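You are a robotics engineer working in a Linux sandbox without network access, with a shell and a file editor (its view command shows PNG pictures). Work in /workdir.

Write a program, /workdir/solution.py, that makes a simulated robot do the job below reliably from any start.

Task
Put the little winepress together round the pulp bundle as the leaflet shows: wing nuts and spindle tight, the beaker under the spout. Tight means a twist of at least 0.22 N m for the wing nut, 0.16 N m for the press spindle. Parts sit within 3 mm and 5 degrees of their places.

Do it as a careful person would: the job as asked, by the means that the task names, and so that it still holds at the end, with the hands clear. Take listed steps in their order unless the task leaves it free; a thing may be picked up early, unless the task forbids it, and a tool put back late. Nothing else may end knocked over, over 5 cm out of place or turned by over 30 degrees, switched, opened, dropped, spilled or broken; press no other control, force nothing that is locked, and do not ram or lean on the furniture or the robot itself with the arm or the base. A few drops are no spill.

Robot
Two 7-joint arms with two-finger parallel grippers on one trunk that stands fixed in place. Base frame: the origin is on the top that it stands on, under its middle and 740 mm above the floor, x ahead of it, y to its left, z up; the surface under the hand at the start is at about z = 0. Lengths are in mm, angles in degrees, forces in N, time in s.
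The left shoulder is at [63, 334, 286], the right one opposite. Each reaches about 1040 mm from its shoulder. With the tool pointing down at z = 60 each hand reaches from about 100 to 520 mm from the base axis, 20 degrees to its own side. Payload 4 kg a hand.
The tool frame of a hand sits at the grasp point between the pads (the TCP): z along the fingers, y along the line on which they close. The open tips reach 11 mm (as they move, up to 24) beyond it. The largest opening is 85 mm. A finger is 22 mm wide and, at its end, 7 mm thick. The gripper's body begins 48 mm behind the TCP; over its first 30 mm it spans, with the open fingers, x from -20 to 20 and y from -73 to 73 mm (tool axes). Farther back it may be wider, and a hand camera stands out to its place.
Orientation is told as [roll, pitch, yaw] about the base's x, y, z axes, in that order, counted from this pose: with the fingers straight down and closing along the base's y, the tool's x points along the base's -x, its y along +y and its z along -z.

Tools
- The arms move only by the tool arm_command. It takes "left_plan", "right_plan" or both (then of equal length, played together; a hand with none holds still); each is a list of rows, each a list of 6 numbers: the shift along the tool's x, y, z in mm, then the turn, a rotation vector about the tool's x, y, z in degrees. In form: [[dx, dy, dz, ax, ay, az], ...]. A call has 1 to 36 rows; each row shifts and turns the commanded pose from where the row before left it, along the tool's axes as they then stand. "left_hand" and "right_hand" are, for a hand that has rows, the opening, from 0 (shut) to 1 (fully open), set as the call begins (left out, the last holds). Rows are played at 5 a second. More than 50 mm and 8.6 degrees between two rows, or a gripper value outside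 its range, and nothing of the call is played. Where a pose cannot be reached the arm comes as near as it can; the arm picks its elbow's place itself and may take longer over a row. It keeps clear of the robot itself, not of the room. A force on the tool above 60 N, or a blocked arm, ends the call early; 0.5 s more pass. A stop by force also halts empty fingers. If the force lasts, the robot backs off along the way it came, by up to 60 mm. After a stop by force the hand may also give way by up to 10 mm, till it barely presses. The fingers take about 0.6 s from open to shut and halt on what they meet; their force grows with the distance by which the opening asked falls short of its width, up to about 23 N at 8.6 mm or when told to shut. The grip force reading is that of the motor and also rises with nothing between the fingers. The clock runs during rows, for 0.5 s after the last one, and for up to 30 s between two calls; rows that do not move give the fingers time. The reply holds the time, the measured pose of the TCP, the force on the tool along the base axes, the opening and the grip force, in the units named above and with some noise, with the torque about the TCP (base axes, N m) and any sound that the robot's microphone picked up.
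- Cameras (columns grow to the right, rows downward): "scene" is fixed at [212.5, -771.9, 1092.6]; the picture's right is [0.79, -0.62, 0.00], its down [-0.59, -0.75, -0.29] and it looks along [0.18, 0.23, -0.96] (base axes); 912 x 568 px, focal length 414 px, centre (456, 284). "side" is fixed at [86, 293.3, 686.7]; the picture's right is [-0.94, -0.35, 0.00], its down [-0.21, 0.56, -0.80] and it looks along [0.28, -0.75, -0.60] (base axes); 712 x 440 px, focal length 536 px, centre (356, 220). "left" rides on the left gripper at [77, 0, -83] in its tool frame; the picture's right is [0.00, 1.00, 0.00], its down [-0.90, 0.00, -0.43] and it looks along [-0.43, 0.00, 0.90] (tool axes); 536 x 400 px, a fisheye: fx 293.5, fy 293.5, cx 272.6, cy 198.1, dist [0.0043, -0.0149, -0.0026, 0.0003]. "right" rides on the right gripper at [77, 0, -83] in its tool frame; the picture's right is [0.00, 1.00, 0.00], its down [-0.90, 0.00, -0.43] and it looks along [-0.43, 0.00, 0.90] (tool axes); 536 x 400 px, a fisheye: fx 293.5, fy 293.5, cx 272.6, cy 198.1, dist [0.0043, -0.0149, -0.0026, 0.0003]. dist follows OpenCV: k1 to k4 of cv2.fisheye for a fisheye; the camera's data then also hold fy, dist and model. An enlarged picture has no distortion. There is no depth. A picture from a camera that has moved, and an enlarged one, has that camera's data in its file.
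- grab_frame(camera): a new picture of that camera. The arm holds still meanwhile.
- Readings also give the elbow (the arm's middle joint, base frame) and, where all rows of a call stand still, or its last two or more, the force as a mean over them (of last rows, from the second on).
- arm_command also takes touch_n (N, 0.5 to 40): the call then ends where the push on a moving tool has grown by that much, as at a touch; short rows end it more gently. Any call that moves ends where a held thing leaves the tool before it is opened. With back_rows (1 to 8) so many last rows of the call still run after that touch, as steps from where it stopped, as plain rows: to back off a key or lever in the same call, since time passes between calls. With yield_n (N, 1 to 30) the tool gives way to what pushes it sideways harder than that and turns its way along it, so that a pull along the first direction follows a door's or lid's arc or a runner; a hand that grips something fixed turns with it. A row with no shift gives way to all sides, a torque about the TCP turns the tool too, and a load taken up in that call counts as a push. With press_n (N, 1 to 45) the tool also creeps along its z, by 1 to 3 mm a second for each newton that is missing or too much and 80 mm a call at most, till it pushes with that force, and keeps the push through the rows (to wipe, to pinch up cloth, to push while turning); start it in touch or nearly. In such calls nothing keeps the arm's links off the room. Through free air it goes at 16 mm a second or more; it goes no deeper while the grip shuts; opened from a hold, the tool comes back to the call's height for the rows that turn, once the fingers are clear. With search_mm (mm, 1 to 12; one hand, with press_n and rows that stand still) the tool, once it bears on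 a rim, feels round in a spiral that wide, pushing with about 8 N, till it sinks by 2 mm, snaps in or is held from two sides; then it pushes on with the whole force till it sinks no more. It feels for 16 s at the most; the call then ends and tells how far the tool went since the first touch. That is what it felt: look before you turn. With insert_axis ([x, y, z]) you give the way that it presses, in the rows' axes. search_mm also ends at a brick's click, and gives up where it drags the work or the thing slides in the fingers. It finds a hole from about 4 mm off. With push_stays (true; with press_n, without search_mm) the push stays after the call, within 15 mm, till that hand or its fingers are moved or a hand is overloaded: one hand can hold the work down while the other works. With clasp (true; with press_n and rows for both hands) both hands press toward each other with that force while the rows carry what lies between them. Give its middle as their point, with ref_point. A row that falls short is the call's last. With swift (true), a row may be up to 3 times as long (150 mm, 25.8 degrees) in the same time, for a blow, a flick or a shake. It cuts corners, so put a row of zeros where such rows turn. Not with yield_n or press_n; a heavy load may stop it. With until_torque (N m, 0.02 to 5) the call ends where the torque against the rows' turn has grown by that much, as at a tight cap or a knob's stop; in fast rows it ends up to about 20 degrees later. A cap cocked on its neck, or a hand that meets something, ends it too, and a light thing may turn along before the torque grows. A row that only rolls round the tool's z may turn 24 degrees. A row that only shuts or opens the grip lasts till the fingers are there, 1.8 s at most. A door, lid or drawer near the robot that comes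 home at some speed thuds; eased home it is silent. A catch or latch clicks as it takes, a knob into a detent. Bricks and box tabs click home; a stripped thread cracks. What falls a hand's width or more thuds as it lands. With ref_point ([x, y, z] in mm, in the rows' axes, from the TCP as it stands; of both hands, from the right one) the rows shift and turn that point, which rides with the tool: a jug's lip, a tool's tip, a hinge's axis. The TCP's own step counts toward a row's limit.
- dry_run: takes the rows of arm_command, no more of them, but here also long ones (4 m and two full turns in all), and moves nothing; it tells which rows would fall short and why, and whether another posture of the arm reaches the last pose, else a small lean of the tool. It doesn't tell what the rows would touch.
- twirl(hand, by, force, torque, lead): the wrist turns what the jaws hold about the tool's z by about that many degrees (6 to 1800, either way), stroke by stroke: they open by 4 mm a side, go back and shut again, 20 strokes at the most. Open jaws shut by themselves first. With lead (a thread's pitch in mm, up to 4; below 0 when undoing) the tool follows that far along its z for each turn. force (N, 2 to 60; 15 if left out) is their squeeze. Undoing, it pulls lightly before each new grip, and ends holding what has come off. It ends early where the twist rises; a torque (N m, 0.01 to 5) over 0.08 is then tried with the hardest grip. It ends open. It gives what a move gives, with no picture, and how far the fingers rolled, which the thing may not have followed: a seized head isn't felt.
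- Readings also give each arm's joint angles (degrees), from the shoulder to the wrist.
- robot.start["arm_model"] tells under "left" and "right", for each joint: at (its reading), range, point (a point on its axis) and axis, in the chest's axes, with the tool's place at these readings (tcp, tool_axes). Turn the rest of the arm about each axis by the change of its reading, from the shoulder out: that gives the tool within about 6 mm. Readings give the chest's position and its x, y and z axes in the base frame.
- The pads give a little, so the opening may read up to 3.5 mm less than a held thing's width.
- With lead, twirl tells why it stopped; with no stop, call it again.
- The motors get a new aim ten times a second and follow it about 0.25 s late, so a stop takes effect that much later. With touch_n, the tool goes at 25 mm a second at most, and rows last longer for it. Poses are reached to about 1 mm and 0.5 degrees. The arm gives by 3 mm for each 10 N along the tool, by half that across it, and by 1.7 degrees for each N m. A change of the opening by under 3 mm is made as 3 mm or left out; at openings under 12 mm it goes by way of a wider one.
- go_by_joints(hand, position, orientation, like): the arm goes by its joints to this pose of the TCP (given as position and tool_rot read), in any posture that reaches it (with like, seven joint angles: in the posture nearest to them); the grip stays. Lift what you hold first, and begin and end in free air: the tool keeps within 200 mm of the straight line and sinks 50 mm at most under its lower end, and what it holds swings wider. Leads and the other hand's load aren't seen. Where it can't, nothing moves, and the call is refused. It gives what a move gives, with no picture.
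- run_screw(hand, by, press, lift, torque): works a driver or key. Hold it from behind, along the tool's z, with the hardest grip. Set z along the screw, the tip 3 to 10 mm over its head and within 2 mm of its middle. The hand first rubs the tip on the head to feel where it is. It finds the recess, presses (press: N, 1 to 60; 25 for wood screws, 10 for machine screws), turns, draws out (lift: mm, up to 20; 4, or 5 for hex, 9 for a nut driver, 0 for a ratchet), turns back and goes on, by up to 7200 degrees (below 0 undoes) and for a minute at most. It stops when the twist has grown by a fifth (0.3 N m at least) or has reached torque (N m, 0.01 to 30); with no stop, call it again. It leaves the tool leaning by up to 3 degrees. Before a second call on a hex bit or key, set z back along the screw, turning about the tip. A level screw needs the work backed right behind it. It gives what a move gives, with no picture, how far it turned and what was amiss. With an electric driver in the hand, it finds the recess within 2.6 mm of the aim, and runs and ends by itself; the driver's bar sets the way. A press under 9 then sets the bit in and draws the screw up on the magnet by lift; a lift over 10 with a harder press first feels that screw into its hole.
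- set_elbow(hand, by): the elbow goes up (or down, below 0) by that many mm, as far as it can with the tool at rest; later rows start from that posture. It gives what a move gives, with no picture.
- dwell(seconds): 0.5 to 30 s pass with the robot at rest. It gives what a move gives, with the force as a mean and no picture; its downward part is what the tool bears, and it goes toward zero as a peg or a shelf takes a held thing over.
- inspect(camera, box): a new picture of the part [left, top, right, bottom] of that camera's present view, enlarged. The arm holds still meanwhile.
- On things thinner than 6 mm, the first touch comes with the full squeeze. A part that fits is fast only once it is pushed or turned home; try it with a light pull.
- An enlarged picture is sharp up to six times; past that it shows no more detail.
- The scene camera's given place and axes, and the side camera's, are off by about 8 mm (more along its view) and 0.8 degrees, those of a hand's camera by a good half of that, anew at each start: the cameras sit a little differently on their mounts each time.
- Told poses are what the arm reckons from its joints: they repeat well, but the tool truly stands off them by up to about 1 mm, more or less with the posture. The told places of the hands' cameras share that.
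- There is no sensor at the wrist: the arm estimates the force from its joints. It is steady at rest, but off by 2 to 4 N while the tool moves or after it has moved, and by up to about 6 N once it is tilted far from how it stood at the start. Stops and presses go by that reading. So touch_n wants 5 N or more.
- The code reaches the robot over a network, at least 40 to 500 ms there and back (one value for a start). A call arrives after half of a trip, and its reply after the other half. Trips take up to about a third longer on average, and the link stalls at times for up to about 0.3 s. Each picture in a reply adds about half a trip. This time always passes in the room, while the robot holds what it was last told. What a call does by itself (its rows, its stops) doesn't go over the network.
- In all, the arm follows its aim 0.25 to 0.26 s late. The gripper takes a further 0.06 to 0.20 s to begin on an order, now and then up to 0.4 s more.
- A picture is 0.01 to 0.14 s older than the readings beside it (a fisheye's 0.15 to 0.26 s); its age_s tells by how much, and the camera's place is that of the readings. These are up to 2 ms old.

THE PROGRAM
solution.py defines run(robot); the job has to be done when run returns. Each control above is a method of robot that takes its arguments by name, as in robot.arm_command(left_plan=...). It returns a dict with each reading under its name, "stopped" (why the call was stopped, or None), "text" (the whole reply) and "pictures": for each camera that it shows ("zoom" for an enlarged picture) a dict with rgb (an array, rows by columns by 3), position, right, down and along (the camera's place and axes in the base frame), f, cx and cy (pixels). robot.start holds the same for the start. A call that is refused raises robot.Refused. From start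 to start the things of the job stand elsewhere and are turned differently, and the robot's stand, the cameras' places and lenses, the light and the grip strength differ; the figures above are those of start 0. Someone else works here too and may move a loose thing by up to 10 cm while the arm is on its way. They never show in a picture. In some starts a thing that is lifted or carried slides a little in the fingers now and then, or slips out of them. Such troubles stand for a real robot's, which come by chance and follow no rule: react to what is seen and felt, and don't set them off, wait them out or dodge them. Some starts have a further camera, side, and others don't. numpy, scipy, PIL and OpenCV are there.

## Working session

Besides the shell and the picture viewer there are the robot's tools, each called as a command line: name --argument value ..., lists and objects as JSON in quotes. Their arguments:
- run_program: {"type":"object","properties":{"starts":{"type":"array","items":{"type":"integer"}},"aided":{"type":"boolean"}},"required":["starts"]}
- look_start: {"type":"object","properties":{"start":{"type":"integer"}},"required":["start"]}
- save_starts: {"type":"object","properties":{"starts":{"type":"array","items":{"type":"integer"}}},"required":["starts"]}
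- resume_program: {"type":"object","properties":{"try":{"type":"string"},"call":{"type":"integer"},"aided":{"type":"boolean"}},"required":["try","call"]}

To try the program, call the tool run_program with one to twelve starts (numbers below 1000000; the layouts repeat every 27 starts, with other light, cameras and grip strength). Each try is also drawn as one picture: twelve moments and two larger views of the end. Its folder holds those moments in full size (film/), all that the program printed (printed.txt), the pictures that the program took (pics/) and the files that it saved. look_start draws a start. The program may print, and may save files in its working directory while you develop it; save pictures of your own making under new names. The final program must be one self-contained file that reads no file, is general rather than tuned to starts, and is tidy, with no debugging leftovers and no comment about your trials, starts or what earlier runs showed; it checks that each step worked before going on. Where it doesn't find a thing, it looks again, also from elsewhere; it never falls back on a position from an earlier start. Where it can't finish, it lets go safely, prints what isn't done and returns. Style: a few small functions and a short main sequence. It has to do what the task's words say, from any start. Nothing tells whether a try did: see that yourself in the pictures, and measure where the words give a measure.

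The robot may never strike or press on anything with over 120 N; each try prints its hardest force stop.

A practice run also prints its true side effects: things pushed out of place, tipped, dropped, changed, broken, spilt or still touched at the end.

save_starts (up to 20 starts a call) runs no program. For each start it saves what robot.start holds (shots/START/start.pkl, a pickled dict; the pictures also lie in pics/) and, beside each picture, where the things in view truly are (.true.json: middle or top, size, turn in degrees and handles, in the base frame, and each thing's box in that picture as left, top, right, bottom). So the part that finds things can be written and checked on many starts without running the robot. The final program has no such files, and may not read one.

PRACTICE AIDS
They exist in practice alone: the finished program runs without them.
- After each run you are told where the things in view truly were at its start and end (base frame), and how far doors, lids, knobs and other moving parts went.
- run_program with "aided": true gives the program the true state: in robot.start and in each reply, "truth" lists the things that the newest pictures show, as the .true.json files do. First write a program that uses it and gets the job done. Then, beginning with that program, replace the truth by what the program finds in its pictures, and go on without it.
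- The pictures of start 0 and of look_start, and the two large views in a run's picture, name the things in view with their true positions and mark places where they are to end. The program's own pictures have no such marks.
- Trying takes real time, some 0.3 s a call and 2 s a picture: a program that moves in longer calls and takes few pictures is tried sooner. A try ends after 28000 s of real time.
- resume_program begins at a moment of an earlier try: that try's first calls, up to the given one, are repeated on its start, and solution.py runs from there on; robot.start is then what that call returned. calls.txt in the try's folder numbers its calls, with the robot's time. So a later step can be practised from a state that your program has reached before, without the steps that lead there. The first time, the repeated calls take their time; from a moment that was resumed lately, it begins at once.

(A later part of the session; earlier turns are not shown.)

run_program --starts '[51,52]'

```text
start 51: the program ran to its end; ended at 568 s after 360 calls; force stops 0; side effects: cc base was pushed out of place; cc slots was pushed out of place; picture: runs/029_start51/film.png
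truly, at the start (base frame, mm): winepress base middle [363.0, -410.0, 101.0], turned -90.0 degrees; oak stave middle [127.0, -90.0, 52.0], turned -94.0 degrees; oak stave middle [123.0, -142.0, 52.0], turned -94.0 degrees; oak stave middle [119.0, -194.0, 52.0], turned -94.0 degrees; oak stave middle [175.0, -93.0, 52.0], turned -94.0 degrees; oak stave middle [171.0, -145.0, 52.0], turned -94.0 degrees; oak stave middle [167.0, -197.0, 52.0], turned -94.0 degrees; oak stave middle [223.0, -97.0, 52.0], turned -94.0 degrees; oak stave middle [219.0, -149.0, 52.0], turned -94.0 degrees; oak stave middle [215.0, -201.0, 52.0], turned -94.0 degrees; tied pulp bundle middle [92.0, -629.0, 28.0], turned -46.0 degrees; steel hoop middle [418.0, -140.0, 10.0], turned -88.0 degrees; wooden follower middle [111.0, -775.0, 22.0], turned -174.0 degrees; crossbeam middle [554.0, -692.0, 9.0], turned 96.0 degrees; juice beaker middle [137.0, -461.0, 19.0], turned 28.0 degrees; wing nut middle [530.0, -414.0, 10.0], turned -154.0 degrees
truly, at the end (base frame, mm): winepress base middle [363.0, -410.0, 101.0], turned -90.0 degrees; oak stave middle [127.0, -90.0, 52.0], turned -94.0 degrees; oak stave middle [360.0, -462.0, 105.0], turned 150.0 degrees; oak stave middle [401.0, -351.0, 105.0], turned 170.0 degrees; oak stave middle [175.0, -93.0, 52.0], turned -94.0 degrees; oak stave middle [435.0, -372.0, 105.0], turned 131.0 degrees; oak stave middle [400.0, -468.0, 105.0], turned -169.0 degrees; oak stave middle [223.0, -97.0, 52.0], turned -94.0 degrees; oak stave middle [219.0, -149.0, 52.0], turned -95.0 degrees; oak stave middle [360.0, -358.0, 105.0], turned -150.0 degrees; tied pulp bundle middle [391.0, -409.0, 106.0], turned -90.0 degrees; steel hoop middle [418.0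, -140.0, 10.0], turned -88.0 degrees; wooden follower middle [111.0, -775.0, 22.0], turned -174.0 degrees; crossbeam middle [554.0, -692.0, 9.0], turned 96.0 degrees; juice beaker middle [137.0, -461.0, 19.0], turned 28.0 degrees; wing nut middle [530.0, -414.0, 10.0], turned -154.0 degrees
Stopped: stopped in row 6 (right hand): the arm was blocked (hand on something outside); the commanded pose is now the measured one. Not done: staves, hoop, follower, crossbeam, wing nuts, tightening the wing nuts, spindle, tightening the spindle, beaker

start 52: the program ran to its end; ended at 1353 s after 731 calls; force stops 0; side effects: none; picture: runs/029_start52/film.png
truly, at the start (base frame, mm): winepress base middle [380.0, -326.0, 101.0], turned 0.0 degrees; oak stave middle [89.0, -63.0, 52.0], turned -80.0 degrees; oak stave middle [99.0, -114.0, 52.0], turned -80.0 degrees; oak stave middle [108.0, -165.0, 52.0], turned -80.0 degrees; oak stave middle [137.0, -54.0, 52.0], turned -80.0 degrees; oak stave middle [146.0, -105.0, 52.0], turned -80.0 degrees; oak stave middle [155.0, -156.0, 52.0], turned -80.0 degrees; oak stave middle [184.0, -45.0, 52.0], turned -80.0 degrees; oak stave middle [193.0, -97.0, 52.0], turned -80.0 degrees; oak stave middle [203.0, -148.0, 52.0], turned -80.0 degrees; tied pulp bundle middle [196.0, -543.0, 34.0], turned -120.0 degrees; steel hoop middle [364.0, -26.0, 10.0], turned -74.0 degrees; wooden follower middle [257.0, -711.0, 22.0], turned 98.0 degrees; crossbeam middle [438.0, -622.0, 9.0], turned -90.0 degrees; juice beaker middle [543.0, -541.0, 19.0], turned 159.0 degrees; wing nut middle [136.0, -429.0, 10.0], turned -8.0 degrees
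truly, at the end (base frame, mm): winepress base middle [380.0, -326.0, 101.0], turned 0.0 degrees; oak stave middle [328.0, -329.0, 105.0], turned 119.0 degrees; oak stave middle [400.0, -355.0, 105.0], turned -160.0 degrees; oak stave middle [360.0, -355.0, 105.0], turned 160.0 degrees; oak stave middle [322.0, -289.0, 105.0], turned -99.0 degrees; oak stave middle [418.0, -253.0, 105.0], turned 141.0 degrees; oak stave middle [380.0, -239.0, 105.0], turned 180.0 degrees; oak stave middle [439.0, -289.0, 105.0], turned 100.0 degrees; oak stave middle [432.0, -329.0, 105.0], turned 61.0 degrees; oak stave middle [342.0, -253.0, 105.0], turned -140.0 degrees; tied pulp bundle middle [380.0, -299.0, 106.0], turned -119.0 degrees; steel hoop middle [381.0, -299.0, 146.0], turned 18.0 degrees; wooden follower middle [381.0, -299.0, 136.0], turned 83.0 degrees; crossbeam middle [379.0, -299.0, 181.0], turned 0.0 degrees; juice beaker middle [542.0, -541.0, 19.0], turned 158.0 degrees; wing nut middle [505.0, -299.0, 201.0], turned -29.0 degrees
Stopped: the spindle lies where it cannot be gripped. Not done: spindle, tightening the spindle, beaker
```

```bash
cd /workdir; python3 an.py 029 | cut -c1-900
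```

```text
029_start51 
  bundle0@122: L0.29 L0.3 H0.31 H0.29 put0.8 L0.26 off [1.5 0.6 -0.4] 0.6 <the bundle sits badly@98> L0.26 L0.27 H0.27 H0.27 put0.4 L0.28 off [0.8 0.9 -0.4] 1.1
  END: L0.53 L0.49 <the fingers missed the stave@305> L0.53 L0.52 L0.44 L0.71 L0.55 L0.52 L0.48 L0.64 <the stave does not show clearly@321> stop SEARCH found[263 222 2 90 -1 90] <the stave lies where it cannot be gripped@340> stop L0.33 L0.31 SEARCH found[262 222 2 89 0 89] stop L0.48 L0.47 L0.41 SEARCH found[262 222 2 90 0 89] <the stave lies where it cannot be gripped@420> stop L0.34 L0.51 L0.33 L0.35 L0.44 L0.51 L0.52 <the fingers missed the stave@482> stop L0.54 L0.5 <the fingers missed the stave@497> stop L0.57 L0.51 L0.57 L0.5 L0.55 L0.51 L0.55 L0.51 <the stave does not show clearly@514> stop L0.48 L0.44 L0.43 L0.48 <the fingers missed the stave@531> stop <the arm has no way there@548> stop {
029_start52 
  bundle0@123: L0.31 L0.32 H0.31 H0.27 put0.4 L0.29 off [0.7 -2. 0.9] 0.8 <the bundle sits badly@97> L0.25 L0.27 H0.28 H0.26 put0.2 L0.3 off [0.9 -1. 1.7] 2.0
  stave8@531: L0.53 L0.52 H0.55 H0.51 put19.8 FEEL() put16.4 H0.52 put17.0 FEEL() put14.2 <the stave does not go into its place@455> H0.54 put10.6 FEEL() put-4.5 L0.53 L0.53 H0.5 H0.48 put1.1 L0.48 off [0.4 -1. 0.6] 0.3
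  hoop0@564: L0.61 L0.61 H0.5 H0.55 put-6.7 L0.54 off [0.9 0.5 0.8] 0.1
  beam0@634: L0.67 L0.66 H0.62 H0.49 put28.5 FEEL(it sank and bears agai) put-1.7 L0.56 off [-1.6 -0.3 -0.7] 0.7
  END: L0.3 L0.33 H0.32 {left the tool; the commanded pose is now the measu} <stopped in row 7 (right hand): the held thing left the tool;@1047> SEARCH found[473 -358 11 90 3 55] L0.29 L0.28 H0.16 [-0.7 -0.7 5.0 1.0 -0.1 -3.0] <the spindle is not held as it should be@1096> H0.23 [1.3 -0.3 -1.9 2.7 -43.5 -0.3] put3.6 L0.28 SEARCH found[461 -358 10 90 0 58] <the spindle lies where it cannot be gripped@1132> stop SEARCH found[461 -357 10 90 1 58] <the spindle lies where it cannot be gripped@1162> stop SEARCH found[501 -296 12 88 3 -19] <the spindle lies where it cannot be gripped@1192> stop SEARCH found[461 -358 10 91 0 58] <the spindle lies where it cannot be gripped@1222> stop SEARCH found[462 -358 
```

View /workdir/runs/029_start51/film.png

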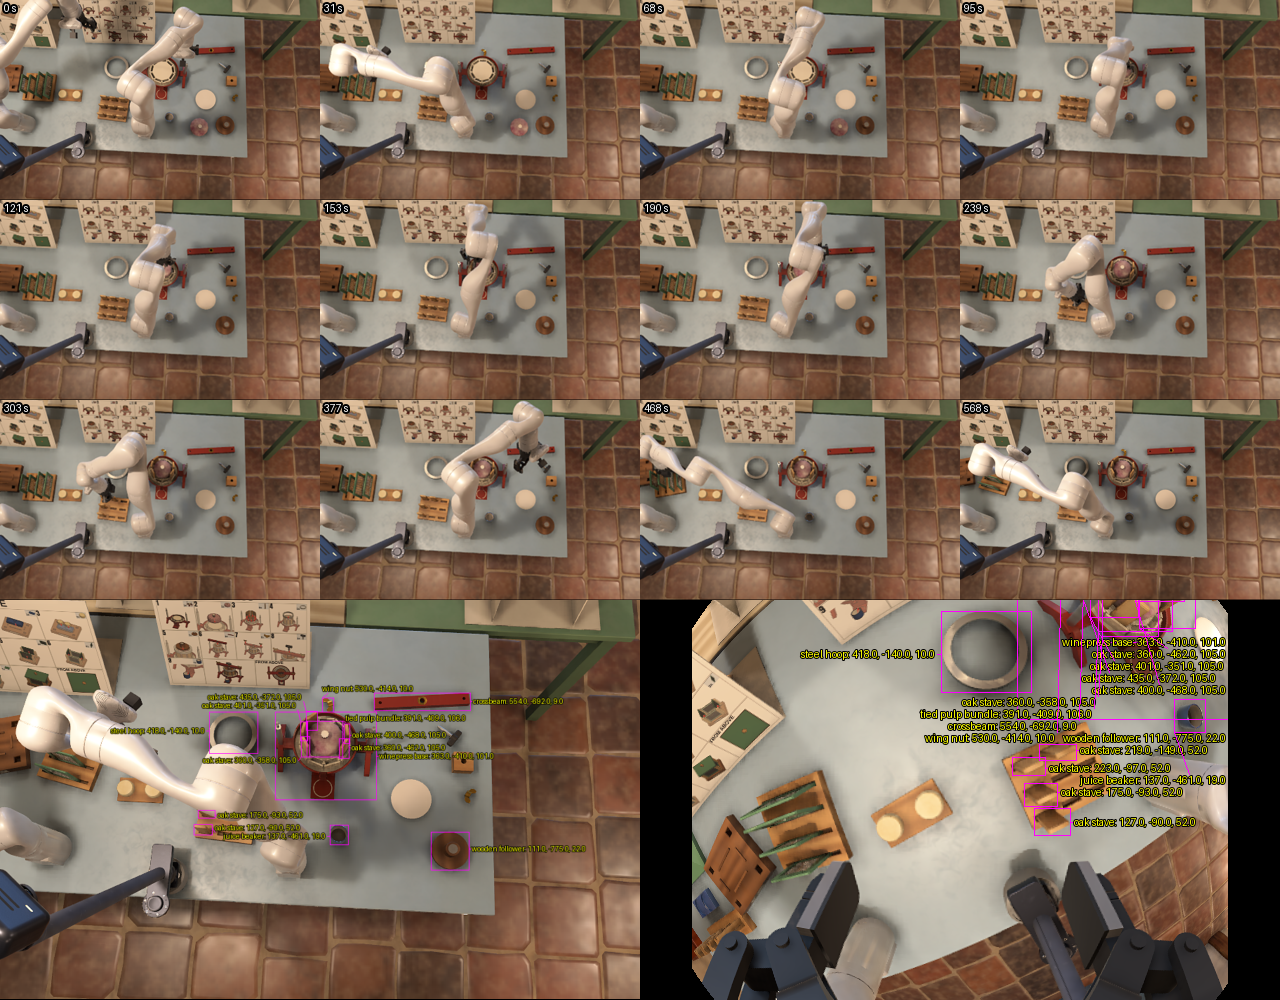

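```bash
cd /workdir; awk '/STATE stave4/{f=1} f' runs/029_start51/log.txt | head -52 | cut -c1-200
```

```text
STATE stave4 t 289.2
grip stave direct 0.67 [ 221.8 -148.7  104.7    0.   -10.   -94. ] 9
  travel [ 221.8 -148.7  159.7    0.   -10.   -94. ] cost 24 24 top 230.0
   t 295.5 24 {'right_hand': 1.0} [ 221.7 -148.7  159.8   -0.1  -10.2  -93.8] err [-0.1 -0.1 -0.1  0.1 -0.2 -0.2] F [-0.4, -2.0, 0.4] Tz -0.06 w 85.1 J [5, 22, -62, 126, 27, 57, 1] 
locate stave 0.53 [ 233.3 -147.8    7.4   -4.     1.    85.2] moved [  2.8 -11.4   2.6  -4.    1.1  -0.8]
     -> fit056
   t 297.0 3  [ 227.7 -144.5  161.6    0.    -9.6  -94.9] err [0.2 0.  0.3 0.1 0.2 0.1] F [-0.4, -2.2, 0.7] Tz -0.08 w 85.1 J [5, 22, -62, 125, 27, 57, 1] 
locate stave 0.49 [ 232.1 -145.8    7.5   -1.9    0.4   89.2] moved [ 1.9  1.4  0.1  2.1 -0.8  3.9]
     -> fit057
   t 298.6 3  [ 229.6 -143.7  163.     0.1  -10.4  -90.8] err [ 0.1  0.4 -0.4 -0.  -0.2  0. ] F [-0.2, -3.4, 0.6] Tz -0.06 w 85.1 J [6, 23, -62, 125, 28, 58, 3] 
   t 300.0 1 {'right_hand': 0.25882352941176473} [ 229.6 -143.8  163.     0.1  -10.4  -90.8] err [ 0.   0.4 -0.4 -0.  -0.2  0. ] F [-0.5, -3.7, 0.9] Tz -0.05 w 21.6 J [6, 23, -62, 125, 28, 58, 3] 
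   t 302.8 8 {'touch_n': 10} [ 230.1 -143.   124.4    0.   -10.4  -90.8] err [ -2.    0.9 -16.7   0.1  -0.2   0. ] F [0.3, -1.0, 3.3] Tz -0.1 w 21.6 J [12, 28, -57, 128, 35, 52, -4] stopped in row 7 (
   t 303.7 1 {'right_hand': 0.25882352941176473} [ 230.1 -143.1  124.4    0.1  -10.4  -90.8] err [ 0.8  0.9 -0.2 -0.  -0.2  0. ] F [0.3, -1.0, 2.9] Tz -0.11 w 21.6 J [12, 28, -57, 128, 35, 52, -4] 
   t 305.4 5  [ 229.5 -143.6  179.4    0.2  -10.3  -90.8] err [ 0.3  0.2 -0.1 -0.1 -0.1  0. ] F [0.0, -0.6, -0.5] Tz -0.01 w 21.6 J [3, 21, -65, 123, 26, 61, 6] 
TROUBLE the fingers missed the stave
grip stave direct 0.8 [ 229.3 -141.5  108.1    0.   -25.   -90.8] 9
  travel [ 229.3 -141.5  163.1    0.   -25.   -90.8] cost 4 4 top 179.0
   t 307.4 4 {'right_hand': 1.0} [ 229.6 -141.5  162.9    0.   -25.2  -90.6] err [ 0.1  0.3  0.1 -0.1 -0.2 -0.2] F [-0.7, -1.7, 1.5] Tz 0.08 w 85.1 J [24, 32, -54, 116, 31, 75, -6] 
locate stave 0.53 [ 234.3 -130.9    7.2   -4.     1.2   87.1] moved [14.9 -2.  -0.2 -2.   0.8 -2. ]
     -> fit058
grip stave direct 1.22 [ 228.6 -128.4  106.1    0.    -5.   -92.8] 9
  travel [ 228.6 -128.4  161.1    0.    -5.   -92.8] cost 5 5 top 163.0
   t 310.5 5 {'right_hand': 1.0} [ 228.2 -128.   160.1    0.1   -5.1  -92.9] err [ 0.4 -0.4  1.  -0.1 -0.1  0.1] F [-0.8, -0.8, 1.4] Tz 0.06 w 85.1 J [3, 21, -63, 126, 27, 52, 4] 
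locate stave 0.52 [ 234.8 -126.4    6.5   -2.9    1.2   85.9] moved [ 4.6 -0.3 -0.6  1.1  0.1 -1.2]
     -> fit059
   t 312.0 3  [ 230.7 -124.2  160.4    0.1   -5.2  -93.9] err [-0.  -0.4  1.1 -0.2 -0.3 -0.1] F [-0.5, -1.7, 0.7] Tz 0.06 w 85.1 J [4, 22, -63, 125, 27, 53, 3] 
locate stave 0.44 [ 236.2 -134.5   -5.6   -0.8   19.2   91.5] moved [ -7.7  -1.3 -12.3   1.1  17.8   6.1]
     -> fit060
   t 313.6 3  [ 233.7 -106.1  144.5   -0.    -4.8  -88.1] err [ 0.1 -0.9  0.6 -0.2 -0.1 -0.2] F [-0.9, -2.7, 1.6] Tz -0.01 w 85.1 J [9, 26, -60, 125, 32, 51, 2] 
locate stave 0.71 [ 233.3 -134.5   -5.6   -1.3   19.2   93.4] moved [ 0.1  2.9  0.1 -1.1  0.   1.8]
     -> fit061
   t 315.1 3  [ 230.5 -106.5  144.6    0.    -4.8  -86.5] err [-0.1 -0.1 -0.1 -0.2  0.1  0.1] F [-0.3, -2.5, 1.5] Tz 0.07 w 85.1 J [9, 26, -61, 125, 32, 51, 3] 
locate stave 0.55 [ 232.2 -139.7   -5.2   -1.3   18.9   98.5] moved [-4.9  1.5 -1.3 -1.7 -0.4  4.9]
     -> fit062
   t 316.6 3  [ 226.3 -112.2  143.5    0.    -4.8  -81.1] err [ 0.2  0.1  0.8 -0.2  0.3  0.2] F [-1.1, -2.0, 0.7] Tz -0.09 w 85.1 J [8, 25, -62, 126, 33, 51, 7] 
locate stave 0.52 [ 222.6 -143.4   -5.1   -0.    18.7   91.7] moved [-2.2 10.1 -0.4  3.5 -0.1 -6.5]
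     -> fit063
   t 318.1 3  [ 221.  -115.8  144.9   -0.1   -5.2  -88.2] err [ 0.3 -0.7  0.5 -0.   0.1  0.1] F [-0.9, -1.3, 0.1] Tz -0.08 w 85.1 J [9, 24, -61, 127, 30, 50, 2] 
locate stave 0.48 [ 220.5 -135.6   -5.3    0.4   19.1   88.9] moved [ 7.5  1.8  2.4  1.3  0.4 -2.6]
     -> fit064
   t 319.7 3  [ 221.9 -108.   143.7   -0.1   -5.2  -91. ] err [-0.2 -0.4  1.1  0.  -0.1 -0.1] F [-1.4, -1.7, 2.9] Tz -0.04 w 85.1 J [11, 25, -59, 126, 30, 51, -1] 
locate stave 0.64 [ 219.3 -131.9   -5.5    0.4   19.3   85.8] moved [ 3.5  1.3  1.   1.   0.1 -2.9]
     -> fit065
   t 321.2 3  [ 221.8 -103.4  144.7   -0.2   -4.9  -94.4] err [ 0.1 -0.6  0.3  0.2 -0.  -0.1] F [-0.8, -1.1, 1.6] Tz 0.02 w 85.1 J [12, 24, -58, 125, 29, 50, -3] 
TROUBLE the stave does not show clearly
grip stave stop inf None None
SEARCH stave
  travel [250.   -0.9 400.    0.   15.  150. ] cost 17 17 top 400.0
   t 328.3 17 {'right_hand': 1.0} [249.2  -1.3 399.4  -0.2  14.8 150. ] err [-0.6  0.7  0.5  0.2 -0.2  0. ] F [-1.1, -2.0, -1.1] Tz -0.1 w 85.1 J [42, 13, -39, 79, 22, 95, -110] 
  travel [ 378.7 -123.   400.     0.    15.   123. ] cost 6 6 top 400.0
   t 330.7 6 {'right_hand': 1.0} [ 378.8 -123.4  399.5    0.1   14.9  122.9] err [ 0.2  0.1  0.5 -0.1 -0.1  0.1] F [-2.3, -0.5, -0.5] Tz -0.05 w 85.1 J [22, 12, -29, 79, 20, 95, -107] 
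  travel [ 437.9 -290.3  400.     0.    15.    96. ] cost 6 6 top 400.0
```

```bash
cd /workdir; cat fits.py; cat mont.py; python3 - <<'E'
import cv2,numpy as np
ims=[cv2.resize(cv2.imread(f'runs/029_start51/fit{n:03d}.jpg'),(420,420)) for n in (56,57,58,59,60,61)]
cv2.imwrite('my/m.png',np.vstack([np.hstack(ims[:3]),np.hstack(ims[3:])]))
E
grep "^locate stave\|^found rack" runs/029_start51/log.txt | head -16 | cut -c1-130
```

```text
# fits.py run pattern count [skip] : montage of the fit pictures logged after the first line matching pattern
import sys,re,cv2,numpy as np
run,pat,n=sys.argv[1],sys.argv[2],int(sys.argv[3]); skip=int(sys.argv[4]) if len(sys.argv)>4 else 0
size=int(sys.argv[5]) if len(sys.argv)>5 else 400
L=open(f'runs/{run}/log.txt').read().split('\n'); i=next(i for i,l in enumerate(L) if re.search(pat,l))
ims=[]
for k in range(i,len(L)):
    m=re.search(r'-> (fit\d+)',L[k])
    if m:
        im=cv2.imread(f'runs/{run}/{m[1]}.jpg'); h,w=im.shape[:2]; s=size/max(h,w); im=cv2.resize(im,None,fx=s,fy=s,interpolation=cv2.INTER_AREA)
        c=np.zeros((size,size,3),np.uint8); c[:im.shape[0],:im.shape[1]]=im[:size,:size]
        cv2.putText(c,m[1][3:]+' '+' '.join(L[k-1].split()[:3]),(3,16),0,.5,(0,255,255),1,cv2.LINE_AA); ims.append(c)
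ims=ims[skip:skip+n]; cols=min(4,len(ims)); ims+=[0*ims[0]]*(-len(ims)%cols)
cv2.imwrite('my/m.png',np.vstack([np.hstack(ims[k:k+cols]) for k in range(0,len(ims),cols)]))
import sys,cv2,numpy as np
def mont(out,files,cols=3,w=None,rot=False):
    ims=[cv2.imread(f) if isinstance(f,str) else f for f in files]
    if rot: ims=[i[::-1,::-1].copy() for i in ims]
    w=w or max(i.shape[1] for i in ims)
    ims=[cv2.resize(i,(w,int(i.shape[0]*w/i.shape[1])),interpolation=cv2.INTER_AREA if i.shape[1]>w else cv2.INTER_CUBIC) for i in ims]
    for i,f in zip(ims,files):
        if isinstance(f,str): cv2.putText(i,f.split('/')[-1][:-4],(3,14),0,0.45,(0,255,255),1)
    h=max(i.shape[0] for i in ims)
    ims=[np.pad(i,((0,h-i.shape[0]),(0,0),(0,0))) for i in ims]
    while len(ims)%cols: ims.append(ims[0]*0)
    cv2.imwrite(out,np.vstack([np.hstack(ims[i:i+cols]) for i in range(0,len(ims),cols)]))
if __name__=='__main__':
    mont(sys.argv[1],sys.argv[4:],int(sys.argv[2]),int(sys.argv[3]) or None)
found rack [ 173.8 -146.5   -0.2   -0.    -0.    86. ]
locate stave 0.53 [ 119.4 -194.7    4.3   -0.1   -0.2   85.7] moved [ 0.2  3.  -0.5 -0.1 -0.2 -0.3]
locate stave 0.45 [ 118.9 -195.1    3.6    0.1   -0.3   85.9] moved [-0.5  0.4 -0.6  0.2 -0.1  0.1]
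locate stave 0.5 [ 399.6 -347.6   57.1    1.9    0.1  -10. ] moved [ 0.1  2.4 -0.3  1.9  0.2 -0.4]
locate stave 0.54 [ 167.2 -197.8    4.3   -0.    -0.3   85.8] moved [ 0.4  3.  -0.5 -0.  -0.2 -0.3]
locate stave 0.48 [ 167.  -198.     3.8   -0.1   -0.4   86. ] moved [-0.2  0.2 -0.5 -0.  -0.2  0.2]
locate stave 0.52 [ 400.8 -467.6   57.7    0.1   -0.5   10.6] moved [ 1.5  0.1  0.2  0.1 -0.4  0.6]
locate stave 0.5 [ 123.4 -141.8    4.2   -0.1   -0.2   85.7] moved [ 1.2  2.6 -0.6 -0.1 -0.2 -0.3]
locate stave 0.47 [ 123.  -142.1    3.7   -0.1   -0.4   86. ] moved [-0.3  0.4 -0.5  0.  -0.2  0.2]
locate stave 0.53 [ 358.5 -462.9   56.6   -1.7    0.1  -29.8] moved [ 0.3 -3.3 -0.8 -1.8  0.1  0.3]
locate stave 0.56 [ 215.3 -200.7    4.2   -0.1   -0.3   85.7] moved [ 0.9  2.9 -0.5 -0.1 -0.3 -0.3]
locate stave 0.51 [ 215.  -201.     3.8   -0.1   -0.6   85.9] moved [-0.3  0.3 -0.4  0.  -0.3  0.2]
locate stave 0.49 [ 358.6 -355.6   57.1    1.8   -0.3   29.9] moved [-0.1  2.5 -0.3  1.8 -0.2 -0.1]
locate stave 0.47 [ 171.2 -145.6    3.6   -0.1   -0.3   85.9] moved [ 0.8  2.7 -1.2 -0.1 -0.2 -0.2]
locate stave 0.46 [ 170.9 -145.6    3.5   -0.    -0.4   85.9] moved [-0.1  0.3 -0.1  0.1 -0.1  0. ]
locate stave 0.52 [ 435.4 -371.    57.7    0.     0.3  -49.1] moved [ 0.4 -0.5  0.2 -0.   0.3  0.7]
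```

View /workdir/my/m.png

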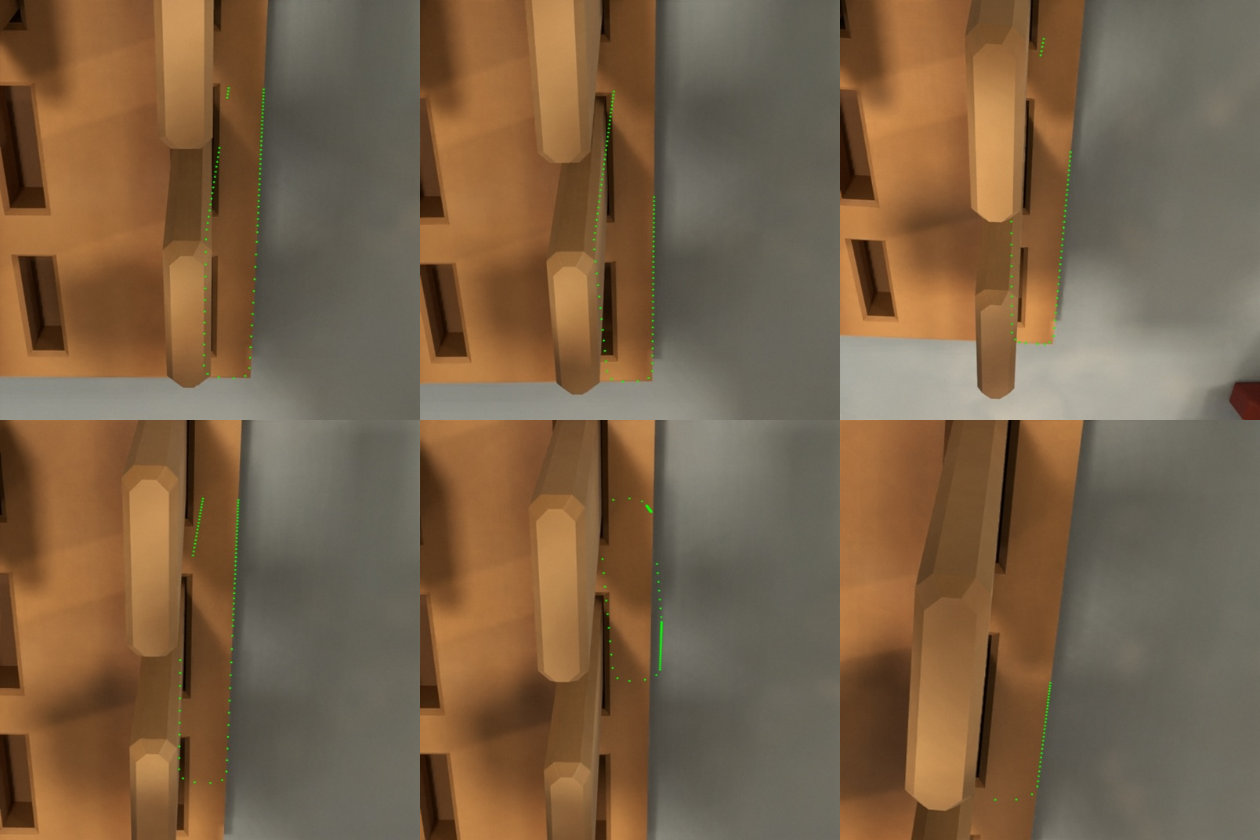

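```bash
cd /workdir; awk '/STATE tightnut1/{f=1} f' runs/029_start52/log.txt | grep -v "candidate\|travel\|'right_hand': 1.0" | head -48 | cut -c1-190; python3 fits.py 029_start52 "STATE tightnut1" 8 2
```

```text
STATE tightnut1 t 1026.7
grip spindle direct 2.77 [ 554.7 -642.4   24.1    0.    35.   119.3] 56
locate spindle 0.3 [ 586.  -696.9   13.6   92.    -0.9 -150. ] moved [-0.6  2.7  1.3  0.8  0.7 -0.6]
     -> fit137
   t 1034.2 3  [ 554.2 -642.3   81.    -0.2   35.1  119.6] err [ 0.6  1.4  0.8 -0.   0.2  0.5] F [1.2, -2.1, 0.0] Tz 0.21 w 85.2 J [-48, 49, -41, 107, 97, 48, -117] 
locate spindle 0.33 [ 586.2 -696.9   14.5   92.9    1.6 -150.1] moved [-0.2  0.9 -0.1  0.9 -0.2 -2.5]
     -> fit138
   t 1035.8 3  [ 553.7 -641.3   80.9    0.5   35.   120.5] err [ 0.3  2.   0.6 -0.2  0.2 -0. ] F [1.4, -2.0, 0.3] Tz 0.26 w 85.2 J [-48, 49, -41, 107, 97, 48, -116] 
   t 1037.1 1 {'right_hand': 0.8117647058823529} [ 553.7 -641.3   80.8    0.4   35.   120.5] err [ 0.2  2.   0.7 -0.1  0.2 -0. ] F [1.5, -2.1, 0.2] Tz 0.26 w 69.1 J [-48, 49, -41, 107, 97, 4
   t 1040.1 8 {'touch_n': 10} [ 554.2 -640.8   26.1    0.5   35.   120.5] err [ 0.3  1.3  0.3 -0.2  0.2 -0. ] F [0.1, -0.5, 1.2] Tz 0.27 w 69.1 J [-46, 56, -38, 108, 106, 49, -125] 
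   t 1041.9 1 {'right_hand': 0.0} [ 554.  -640.9   26.     0.5   35.   120.5] err [ 0.2  1.5  0.4 -0.2  0.2 -0. ] F [0.2, -0.5, 1.4] Tz 0.28 w 55.9 J [-46, 56, -38, 108, 106, 49, -126] 
   t 1044.1 8  [ 554.1 -641.    75.9    0.5   34.9  120.4] err [ 0.3  1.5  0.6 -0.3  0.1  0.1] F [-0.3, -2.2, -2.2] Tz 0.07 w 55.9 J [-48, 50, -41, 107, 98, 48, -117] 
hold spindle 0.32 moved [ 0.8 -0.8 -1.6  0.8 -1.9  0.3]
     -> fit139
   t 1047.1 14  [ 503.5 -450.4  172.5   -4.8   -8.5  114.6] err [183.3 -70.8 -81.8   0.7  47.1  -7.7] F [-2.3, 0.1, -1.3] Tz -0.21 w 0.0 J [-60, 52, -73, 92, 42, 71, -84] stopped in row 7 (r
TROUBLE stopped in row 7 (right hand): the held thing left the tool; the commanded pose is now the measured one
SEARCH spindle
   t 1049.0 5  [ 503.  -450.   380.9   -5.    -8.5  114.6] err [-0.7  0.2 -0.8  0.2 -0.   0. ] F [-0.9, -0.1, -2.3] Tz -0.04 w 0.0 J [-57, 40, -80, 65, 31, 100, -77] 
   t 1053.4 0 joints [ 158.1 -697.4  399.6    0.2   -0.    14.8] err [ 0.3 -0.3  0.4 -0.2 -0.   0.2] F [0.0, -1.0, -1.6] Tz -0.02 w 0.0 J [-74, 9, 2, 79, 0, 92, -90] 
found spindle [ 472.7 -358.2   11.2   90.     3.    55. ]
grip spindle direct 3.38 [ 525.3 -395.1   25.7    0.   -35.   145. ] 56
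locate spindle 0.29 [ 476.  -361.    13.3   91.1    4.6   57.2] moved [-0.5  2.1  4.3  0.9  2.2 -1.6]
     -> fit140
   t 1086.8 3  [ 529.6 -395.9   82.1    0.1  -35.   147.1] err [-0.1  0.3  0.2 -0.  -0.   0.2] F [-2.4, -0.6, -1.6] Tz -0.2 w 84.8 J [-32, 68, -45, 58, 23, 96, -38] 
locate spindle 0.28 [ 475.  -362.4   14.    91.6    5.9   58.7] moved [-1.7  0.6 -0.1  0.4  1.5 -1.4]
     -> fit141
   t 1088.6 3  [ 529.9 -395.6   81.3    0.1  -35.   148.6] err [ 0.1  0.1  0.6 -0.1 -0.   0.3] F [-1.0, -0.3, -0.6] Tz -0.14 w 84.8 J [-31, 69, -45, 58, 23, 97, -37] 
   t 1089.6 1 {'right_hand': 0.8117647058823529} [ 529.9 -395.7   81.3    0.1  -35.   148.6] err [ 0.2  0.2  0.6 -0.1 -0.   0.3] F [-1.1, -0.3, -0.5] Tz -0.15 w 68.8 J [-31, 69, -45, 58, 23,
   t 1092.7 7 {'touch_n': 10} [ 530.2 -395.8   26.3    0.1  -35.   148.6] err [ 0.5  0.1  0.4 -0.1 -0.   0.3] F [-1.6, -0.2, 1.0] Tz 0.0 w 68.8 J [-30, 73, -43, 58, 24, 92, -36] 
   t 1094.4 1 {'right_hand': 0.0} [ 530.3 -395.9   26.5    0.   -35.   148.7] err [ 0.5  0.1  0.1 -0.  -0.   0.3] F [-1.8, -0.3, 1.2] Tz 0.0 w 57.1 J [-30, 73, -43, 58, 24, 92, -36] 
   t 1096.7 8  [ 530.  -395.8   77.2   -0.3  -35.1  148.8] err [-0.2  0.2 -0.2  0.2 -0.1  0.2] F [-0.4, -1.1, -2.3] Tz -0.39 w 57.1 J [-31, 69, -45, 58, 23, 96, -37] 
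hold spindle 0.16 moved [-0.7 -0.7  5.   1.  -0.1 -3. ]
     -> fit142
TROUBLE the spindle is not held as it should be
   t 1098.8 3  [ 530.4 -395.6   60.9   -0.3  -35.1  148.9] err [ 0.3 -0.3  0.5  0.2 -0.1 -0.2] F [-1.6, -1.5, -1.6] Tz -0.26 w 57.1 J [-31, 70, -44, 58, 24, 95, -37] 
hold spindle 0.23 moved [  1.3  -0.3  -1.9   2.7 -43.5  -0.3]
     -> fit143
   t 1101.3 7  [ 520.  -390.1   62.3    2.8    8.7  149.2] err [-0.2  0.1  0.2  0.1  0.1  0.3] F [0.0, -1.8, -1.2] Tz -0.05 w 57.1 J [-26, 42, -35, 108, 49, 40, -70] 
   t 1103.9 6 {'touch_n': 8} [ 520.4 -390.    30.6    2.8    8.7  149.2] err [ 1.4  0.3 -7.9  0.1  0.1  0.3] F [0.2, -1.8, -2.7] Tz 0.14 w 57.1 J [-24, 45, -31, 109, 53, 36, -74] stopped in 
put short by [ 0.8  0.5 -3.5 -0.2  0.2  0.3] 3.6
   t 1105.1 1 {'right_hand': 0.8247058823529411} [ 520.4 -390.1   30.6    2.8    8.7  149.2] err [ 0.2 -0.   0.   0.1  0.1  0.3] F [0.3, -1.9, -2.1] Tz 0.13 w 70.3 J [-24, 45, -31, 109, 53, 
   t 1106.8 5  [ 520.3 -389.7   86.5    2.8    8.7  149.2] err [ 0.  -0.2 -1.   0.1  0.1  0.3] F [-1.0, -2.0, 0.1] Tz 0.01 w 70.3 J [-27, 39, -36, 107, 45, 43, -67] 
grip spindle direct 4.51 [ 529.8 -395.8   26.8   -0.   -35.   148.7] 56
locate spindle 0.28 [ 457.3 -370.9   12.4   90.1    0.1   71.8] moved [-16.3  -3.5 -10.7  -2.1  13.2   5.6]
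     -> fit144
grip spindle stop inf None None
SEARCH spindle
found spindle [ 461.3 -357.8   10.2   90.5    0.3   58.2]
```

View /workdir/my/m.png

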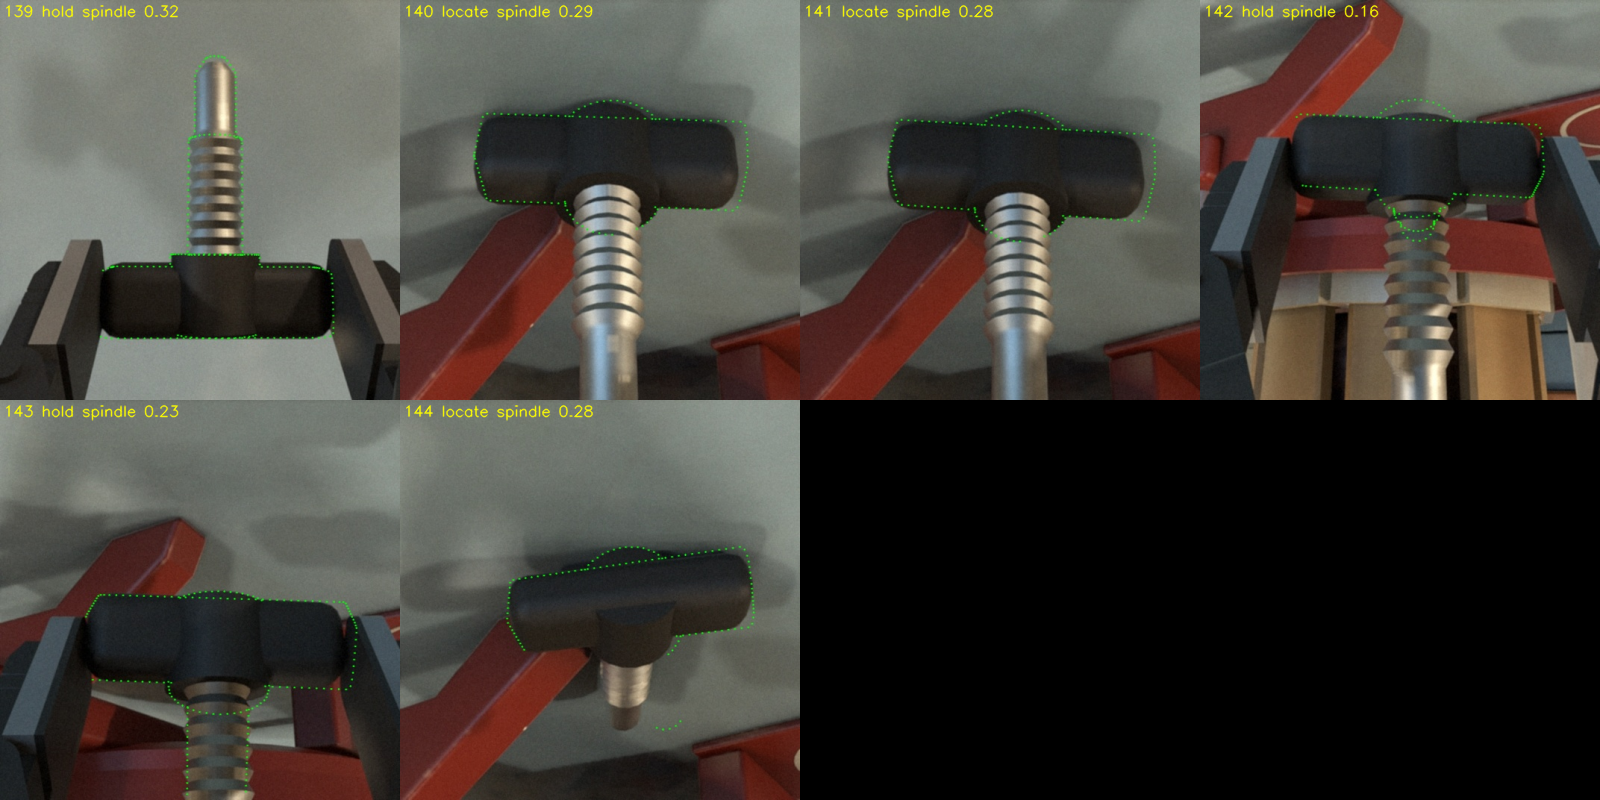

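```bash
cd /workdir; for d in runs/02[0-9]_start*; do awk -v d=$d '/^grip /{k=$2} /^   t /{pos=$0} /left the tool/&&/^   t /{match($0,/\[[^]]*\]/); print d,k,$2,substr($0,RSTART,22); f=1} /has slipped out/{print d,k,"slipped"} f&&/^found/{print "      ",$0; f=0}' $d/log.txt 2>/dev/null; done | cut -c1-120; ls -d runs/02[0-9]_start* | wc -l; echo; awk '/STATE stave7/{f=1} f' runs/029_start52/log.txt | grep -v "candidate\|travel\|'right_hand': 1.0" | sed -n 12,40p | cut -c1-210
```

```text
runs/026_start40 nut 600.0 [ 433.8 -732.7   26.1 
       found nut [ 417.9 -767.5   -0.5    0.5    0.   163.4]
runs/026_start40 beaker 1383.6 [ 229.9 -417.8  118.1 
       found beaker [ 175.9 -429.4   -0.5   -0.1    0.3   -0. ]
runs/026_start41 bundle 88.7 [ 306.9 -353.6  140.3 
runs/026_start41 bundle slipped
       found bundle [ 307.8 -355.2    5.     0.5    0.3    0. ]
runs/026_start41 beam 795.5 [ 598.5 -350.7  404.5 
       found beam [ 612.5 -287.6   -1.    -0.     0.9  139.3]
runs/026_start44 beam 462.0 [ 593.2 -702.3  162.7 
       found beam [ 596.9 -718.    -1.6   -0.4   -0.3   98.3]
runs/026_start44 nut 615.7 [ 572.5 -693.4  233.3 
       found nut [ 492.4 -754.3    7.3   91.    -6.5  -49.4]
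runs/029_start52 spindle 1047.1 [ 503.5 -450.4  172.5 
       found spindle [ 472.7 -358.2   11.2   90.     3.    55. ]
29

   t 400.3 11  [182.8 -42.9 211.6   0.  -20.  -79.2] err [-0.5  0.7 -0.  -0.  -0.  -0. ] F [1.9, -1.7, -1.2] Tz -0.28 w 9.2 J [51, 24, -33, 103, 19, 77, 9] 
hold stave 0.55 moved [ 0.5 -1.2  1.1 -0.2 -1.1  0.3]
     -> fit079
   t 404.7 16  [ 438.6 -284.2  264.8   -0.2  -20.   -79.1] err [-0.   0.3 -0.   0.1 -0.2  0.2] F [1.8, -0.2, 2.4] Tz 0.15 w 8.8 J [8, 16, -19, 101, 26, 72, 65] 
hold stave 0.51 moved [-1.1 -0.3 -2.7 -0.1 -3.4  0.6]
     -> fit080
press 0.35 moved [-0.3 -1.2 -0.  -0.   0.  -0.4]
     -> fit081
   t 406.2 2  [ 438.4 -285.8  262.5   -0.2  -16.1  -78.8] err [ 0.1  0.3 -0.5 -0.2  0.   0.3] F [1.5, 0.2, -0.1] Tz -0.01 w 8.8 J [4, 15, -19, 101, 22, 70, 70] 
   t 410.7 13 {'touch_n': 8} [ 438.7 -286.2  176.9   -0.4  -16.1  -78.3] err [ -7.1   0.4 -23.8  -0.1   0.   -0.1] F [0.4, -2.2, 2.0] Tz 0.17 w 8.8 J [6, 22, -18, 110, 27, 56, 62] stopped in row 11 (right hand)
put short by [ -5.4   0.1 -19.   -0.2   0.2  -0.4] 19.8
   t 428.0 1 {'press_n': 8, 'search_mm': 6, 'insert_axis': [0.27736323926923306, 0.008023416505040152, 0.9607316265688681]} [ 443.5 -286.4  173.5   -0.9  -15.8  -78.8] err [-0.5  5.3  3.6  0.5  0.3  0.3] F [-2.
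FEEL chest axes: [[1.0, 0.0, 0.0001], [0.0, 1.0, -0.0001], [-0.0001, 0.0001, 1.0]] | None
put short by [ -5.6   4.8 -15.5   0.5   0.5   0.1] 16.4
   t 430.0 7  [ 438.1 -287.   259.4   -0.1  -16.2  -78.6] err [-0.2 -0.1  2.8 -0.3 -0.1  0.2] F [0.2, -0.8, -0.6] Tz -0.07 w 8.8 J [4, 15, -19, 102, 22, 69, 70] 
hold stave 0.52 moved [-1.7  0.3  0.2  0.7 -0.5 -0.1]
     -> fit082
press 0.35 moved [ 0.4  0.7  0.  -0.  -0.  -0.2]
     -> fit083
   t 431.7 2  [ 437.2 -283.9  261.4    0.4  -16.2  -79.2] err [ 0.4 -0.3  3.1 -0.4 -0.4  0.3] F [0.2, -1.9, 0.1] Tz -0.09 w 8.8 J [4, 15, -19, 102, 22, 69, 69] 
   t 436.3 13 {'touch_n': 8} [ 438.  -285.   173.9    0.4  -16.2  -79.2] err [ -6.8   0.2 -18.2  -0.4  -0.4   0.3] F [0.5, -2.1, 4.3] Tz -0.01 w 8.8 J [6, 22, -18, 111, 28, 55, 61] stopped in row 11 (right hand
put short by [ -5.1  -0.2 -16.3  -0.1  -0.3   0.2] 17.0
   t 453.5 1 {'press_n': 8, 'search_mm': 6, 'insert_axis': [0.2720048429174107, 0.002235642217148598, 0.9622932855077772]} [ 442.5 -282.5  171.1   -0.3  -15.3  -79.1] err [0.7 5.2 2.7 0.2 0.5 0.2] F [-3.8, 2.2,
FEEL chest axes: [[1.0, 0.0, 0.0001], [0.0, 1.0, -0.0001], [-0.0001, 0.0001, 1.0]] | None
put short by [ -2.8   4.7 -14.    0.6   0.6   0.1] 14.2
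   t 455.8 8  [ 438.4 -284.9  261.9    0.5  -16.4  -79.3] err [-0.8  0.7  3.  -0.5 -0.6  0.4] F [1.4, -0.7, 0.8] Tz 0.05 w 8.8 J [4, 15, -19, 101, 22, 69, 68] 
TROUBLE the stave does not go into its place
   t 460.4 18  [186.6 -44.6 129.4   0.7 -15.8 -78.5] err [-0.5  2.8  9.6 -0.5 -0.7  0.1] F [-0.1, -0.7, 0.3] Tz 0.27 w 8.8 J [51, 29, -31, 114, 24, 59, 5] 
   t 462.4 6  [186.2 -43.9 380.7   0.7 -15.8 -78.5] err [ 0.5 -0.2 -0.9  0.   0.   0. ] F [0.7, -0.9, -0.7] Tz 0.14 w 8.8 J [46, 12, -36, 84, 13, 101, 21] 
```

```bash
cd /workdir; python3 fits.py 029_start52 "STATE stave7" 8 0; grep -h "^hold stave" runs/029_start5[12]/log.txt | cut -c1-80
```

```text
hold stave 0.67 moved [-0.7  0.2 -1.3  0.1 -0.6 -0.3]
hold stave 0.6 moved [-0.4 -0.2  0.2  0.1  0.7  0.3]
hold stave 0.66 moved [-1.  -0.3 -1.  -0.2 -0.5 -0.2]
hold stave 0.57 moved [ 0.3 -0.1 -0.3  0.1  0.   0.3]
hold stave 0.62 moved [-1.4  0.2 -0.9 -0.2 -0.  -0.7]
hold stave 0.57 moved [ 0.2 -0.  -0.2 -0.1 -0.4 -0. ]
hold stave 0.66 moved [-1.3 -0.2 -1.  -0.  -0.7 -0.2]
hold stave 0.56 moved [ 0.4 -0.2 -0.7  0.2  0.2  0.5]
hold stave 0.62 moved [-1.2  0.  -0.4 -0.  -0.4 -0. ]
hold stave 0.55 moved [ 0.2 -0.2 -0.9  0.   0.   0.5]
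hold stave 0.68 moved [-0.1 -0.9  1.9 -0.7 -0.7 -0.3]
hold stave 0.54 moved [-0.8 -0.2 -2.5  0.3  1.4  0.3]
hold stave 0.65 moved [-0.5 -0.5  1.9 -0.8 -0.9  0.4]
hold stave 0.51 moved [ 0.3 -0.2 -1.2  0.   0.4  0.2]
hold stave 0.38 moved [-1.2 -1.3 -0.  -0.6  0.2 -0.7]
hold stave 0.52 moved [ 0.4 -0.2 -0.2  0.1  0.3  0.4]
hold stave 0.64 moved [-1.2 -1.4 -0.4 -1.4 -0.5 -0.6]
hold stave 0.53 moved [ 1.2 -0.3 -1.   0.1 -0.4  0.6]
hold stave 0.57 moved [-0.9 -0.6  0.6 -0.8 -0.6 -0.2]
hold stave 0.53 moved [ 0.1 -0.1 -1.1 -0.1  0.2  0.2]
hold stave 0.41 moved [-0.1 -1.2  1.1 -0.4 -1.3 -0.7]
hold stave 0.5 moved [-0.4 -0.1  0.1  0.2  0.5  0.1]
hold stave 0.42 moved [-0.1 -0.7  0.3 -0.  -0.9  0.5]
hold stave 0.41 moved [ 0.7 -0.  -0.5 -0.1 -0.3 -0.1]
hold stave 0.61 moved [-0.9 -0.7  0.1 -0.1  0.1  0.2]
hold stave 0.55 moved [-0.6 -0.1  0.3 -0.1  0.2  0.3]
hold stave 0.55 moved [ 0.5 -1.2  1.1 -0.2 -1.1  0.3]
hold stave 0.51 moved [-1.1 -0.3 -2.7 -0.1 -3.4  0.6]
hold stave 0.52 moved [-1.7  0.3  0.2  0.7 -0.5 -0.1]
hold stave 0.54 moved [ 0.6 -0.2 -1.5 -0.1  2.7  0. ]
hold stave 0.5 moved [-0.2 -1.6 -0.4 -0.5 -1.1 -0.3]
hold stave 0.48 moved [ 0.6 -0.   3.1  0.4  0.2 -0.1]
```

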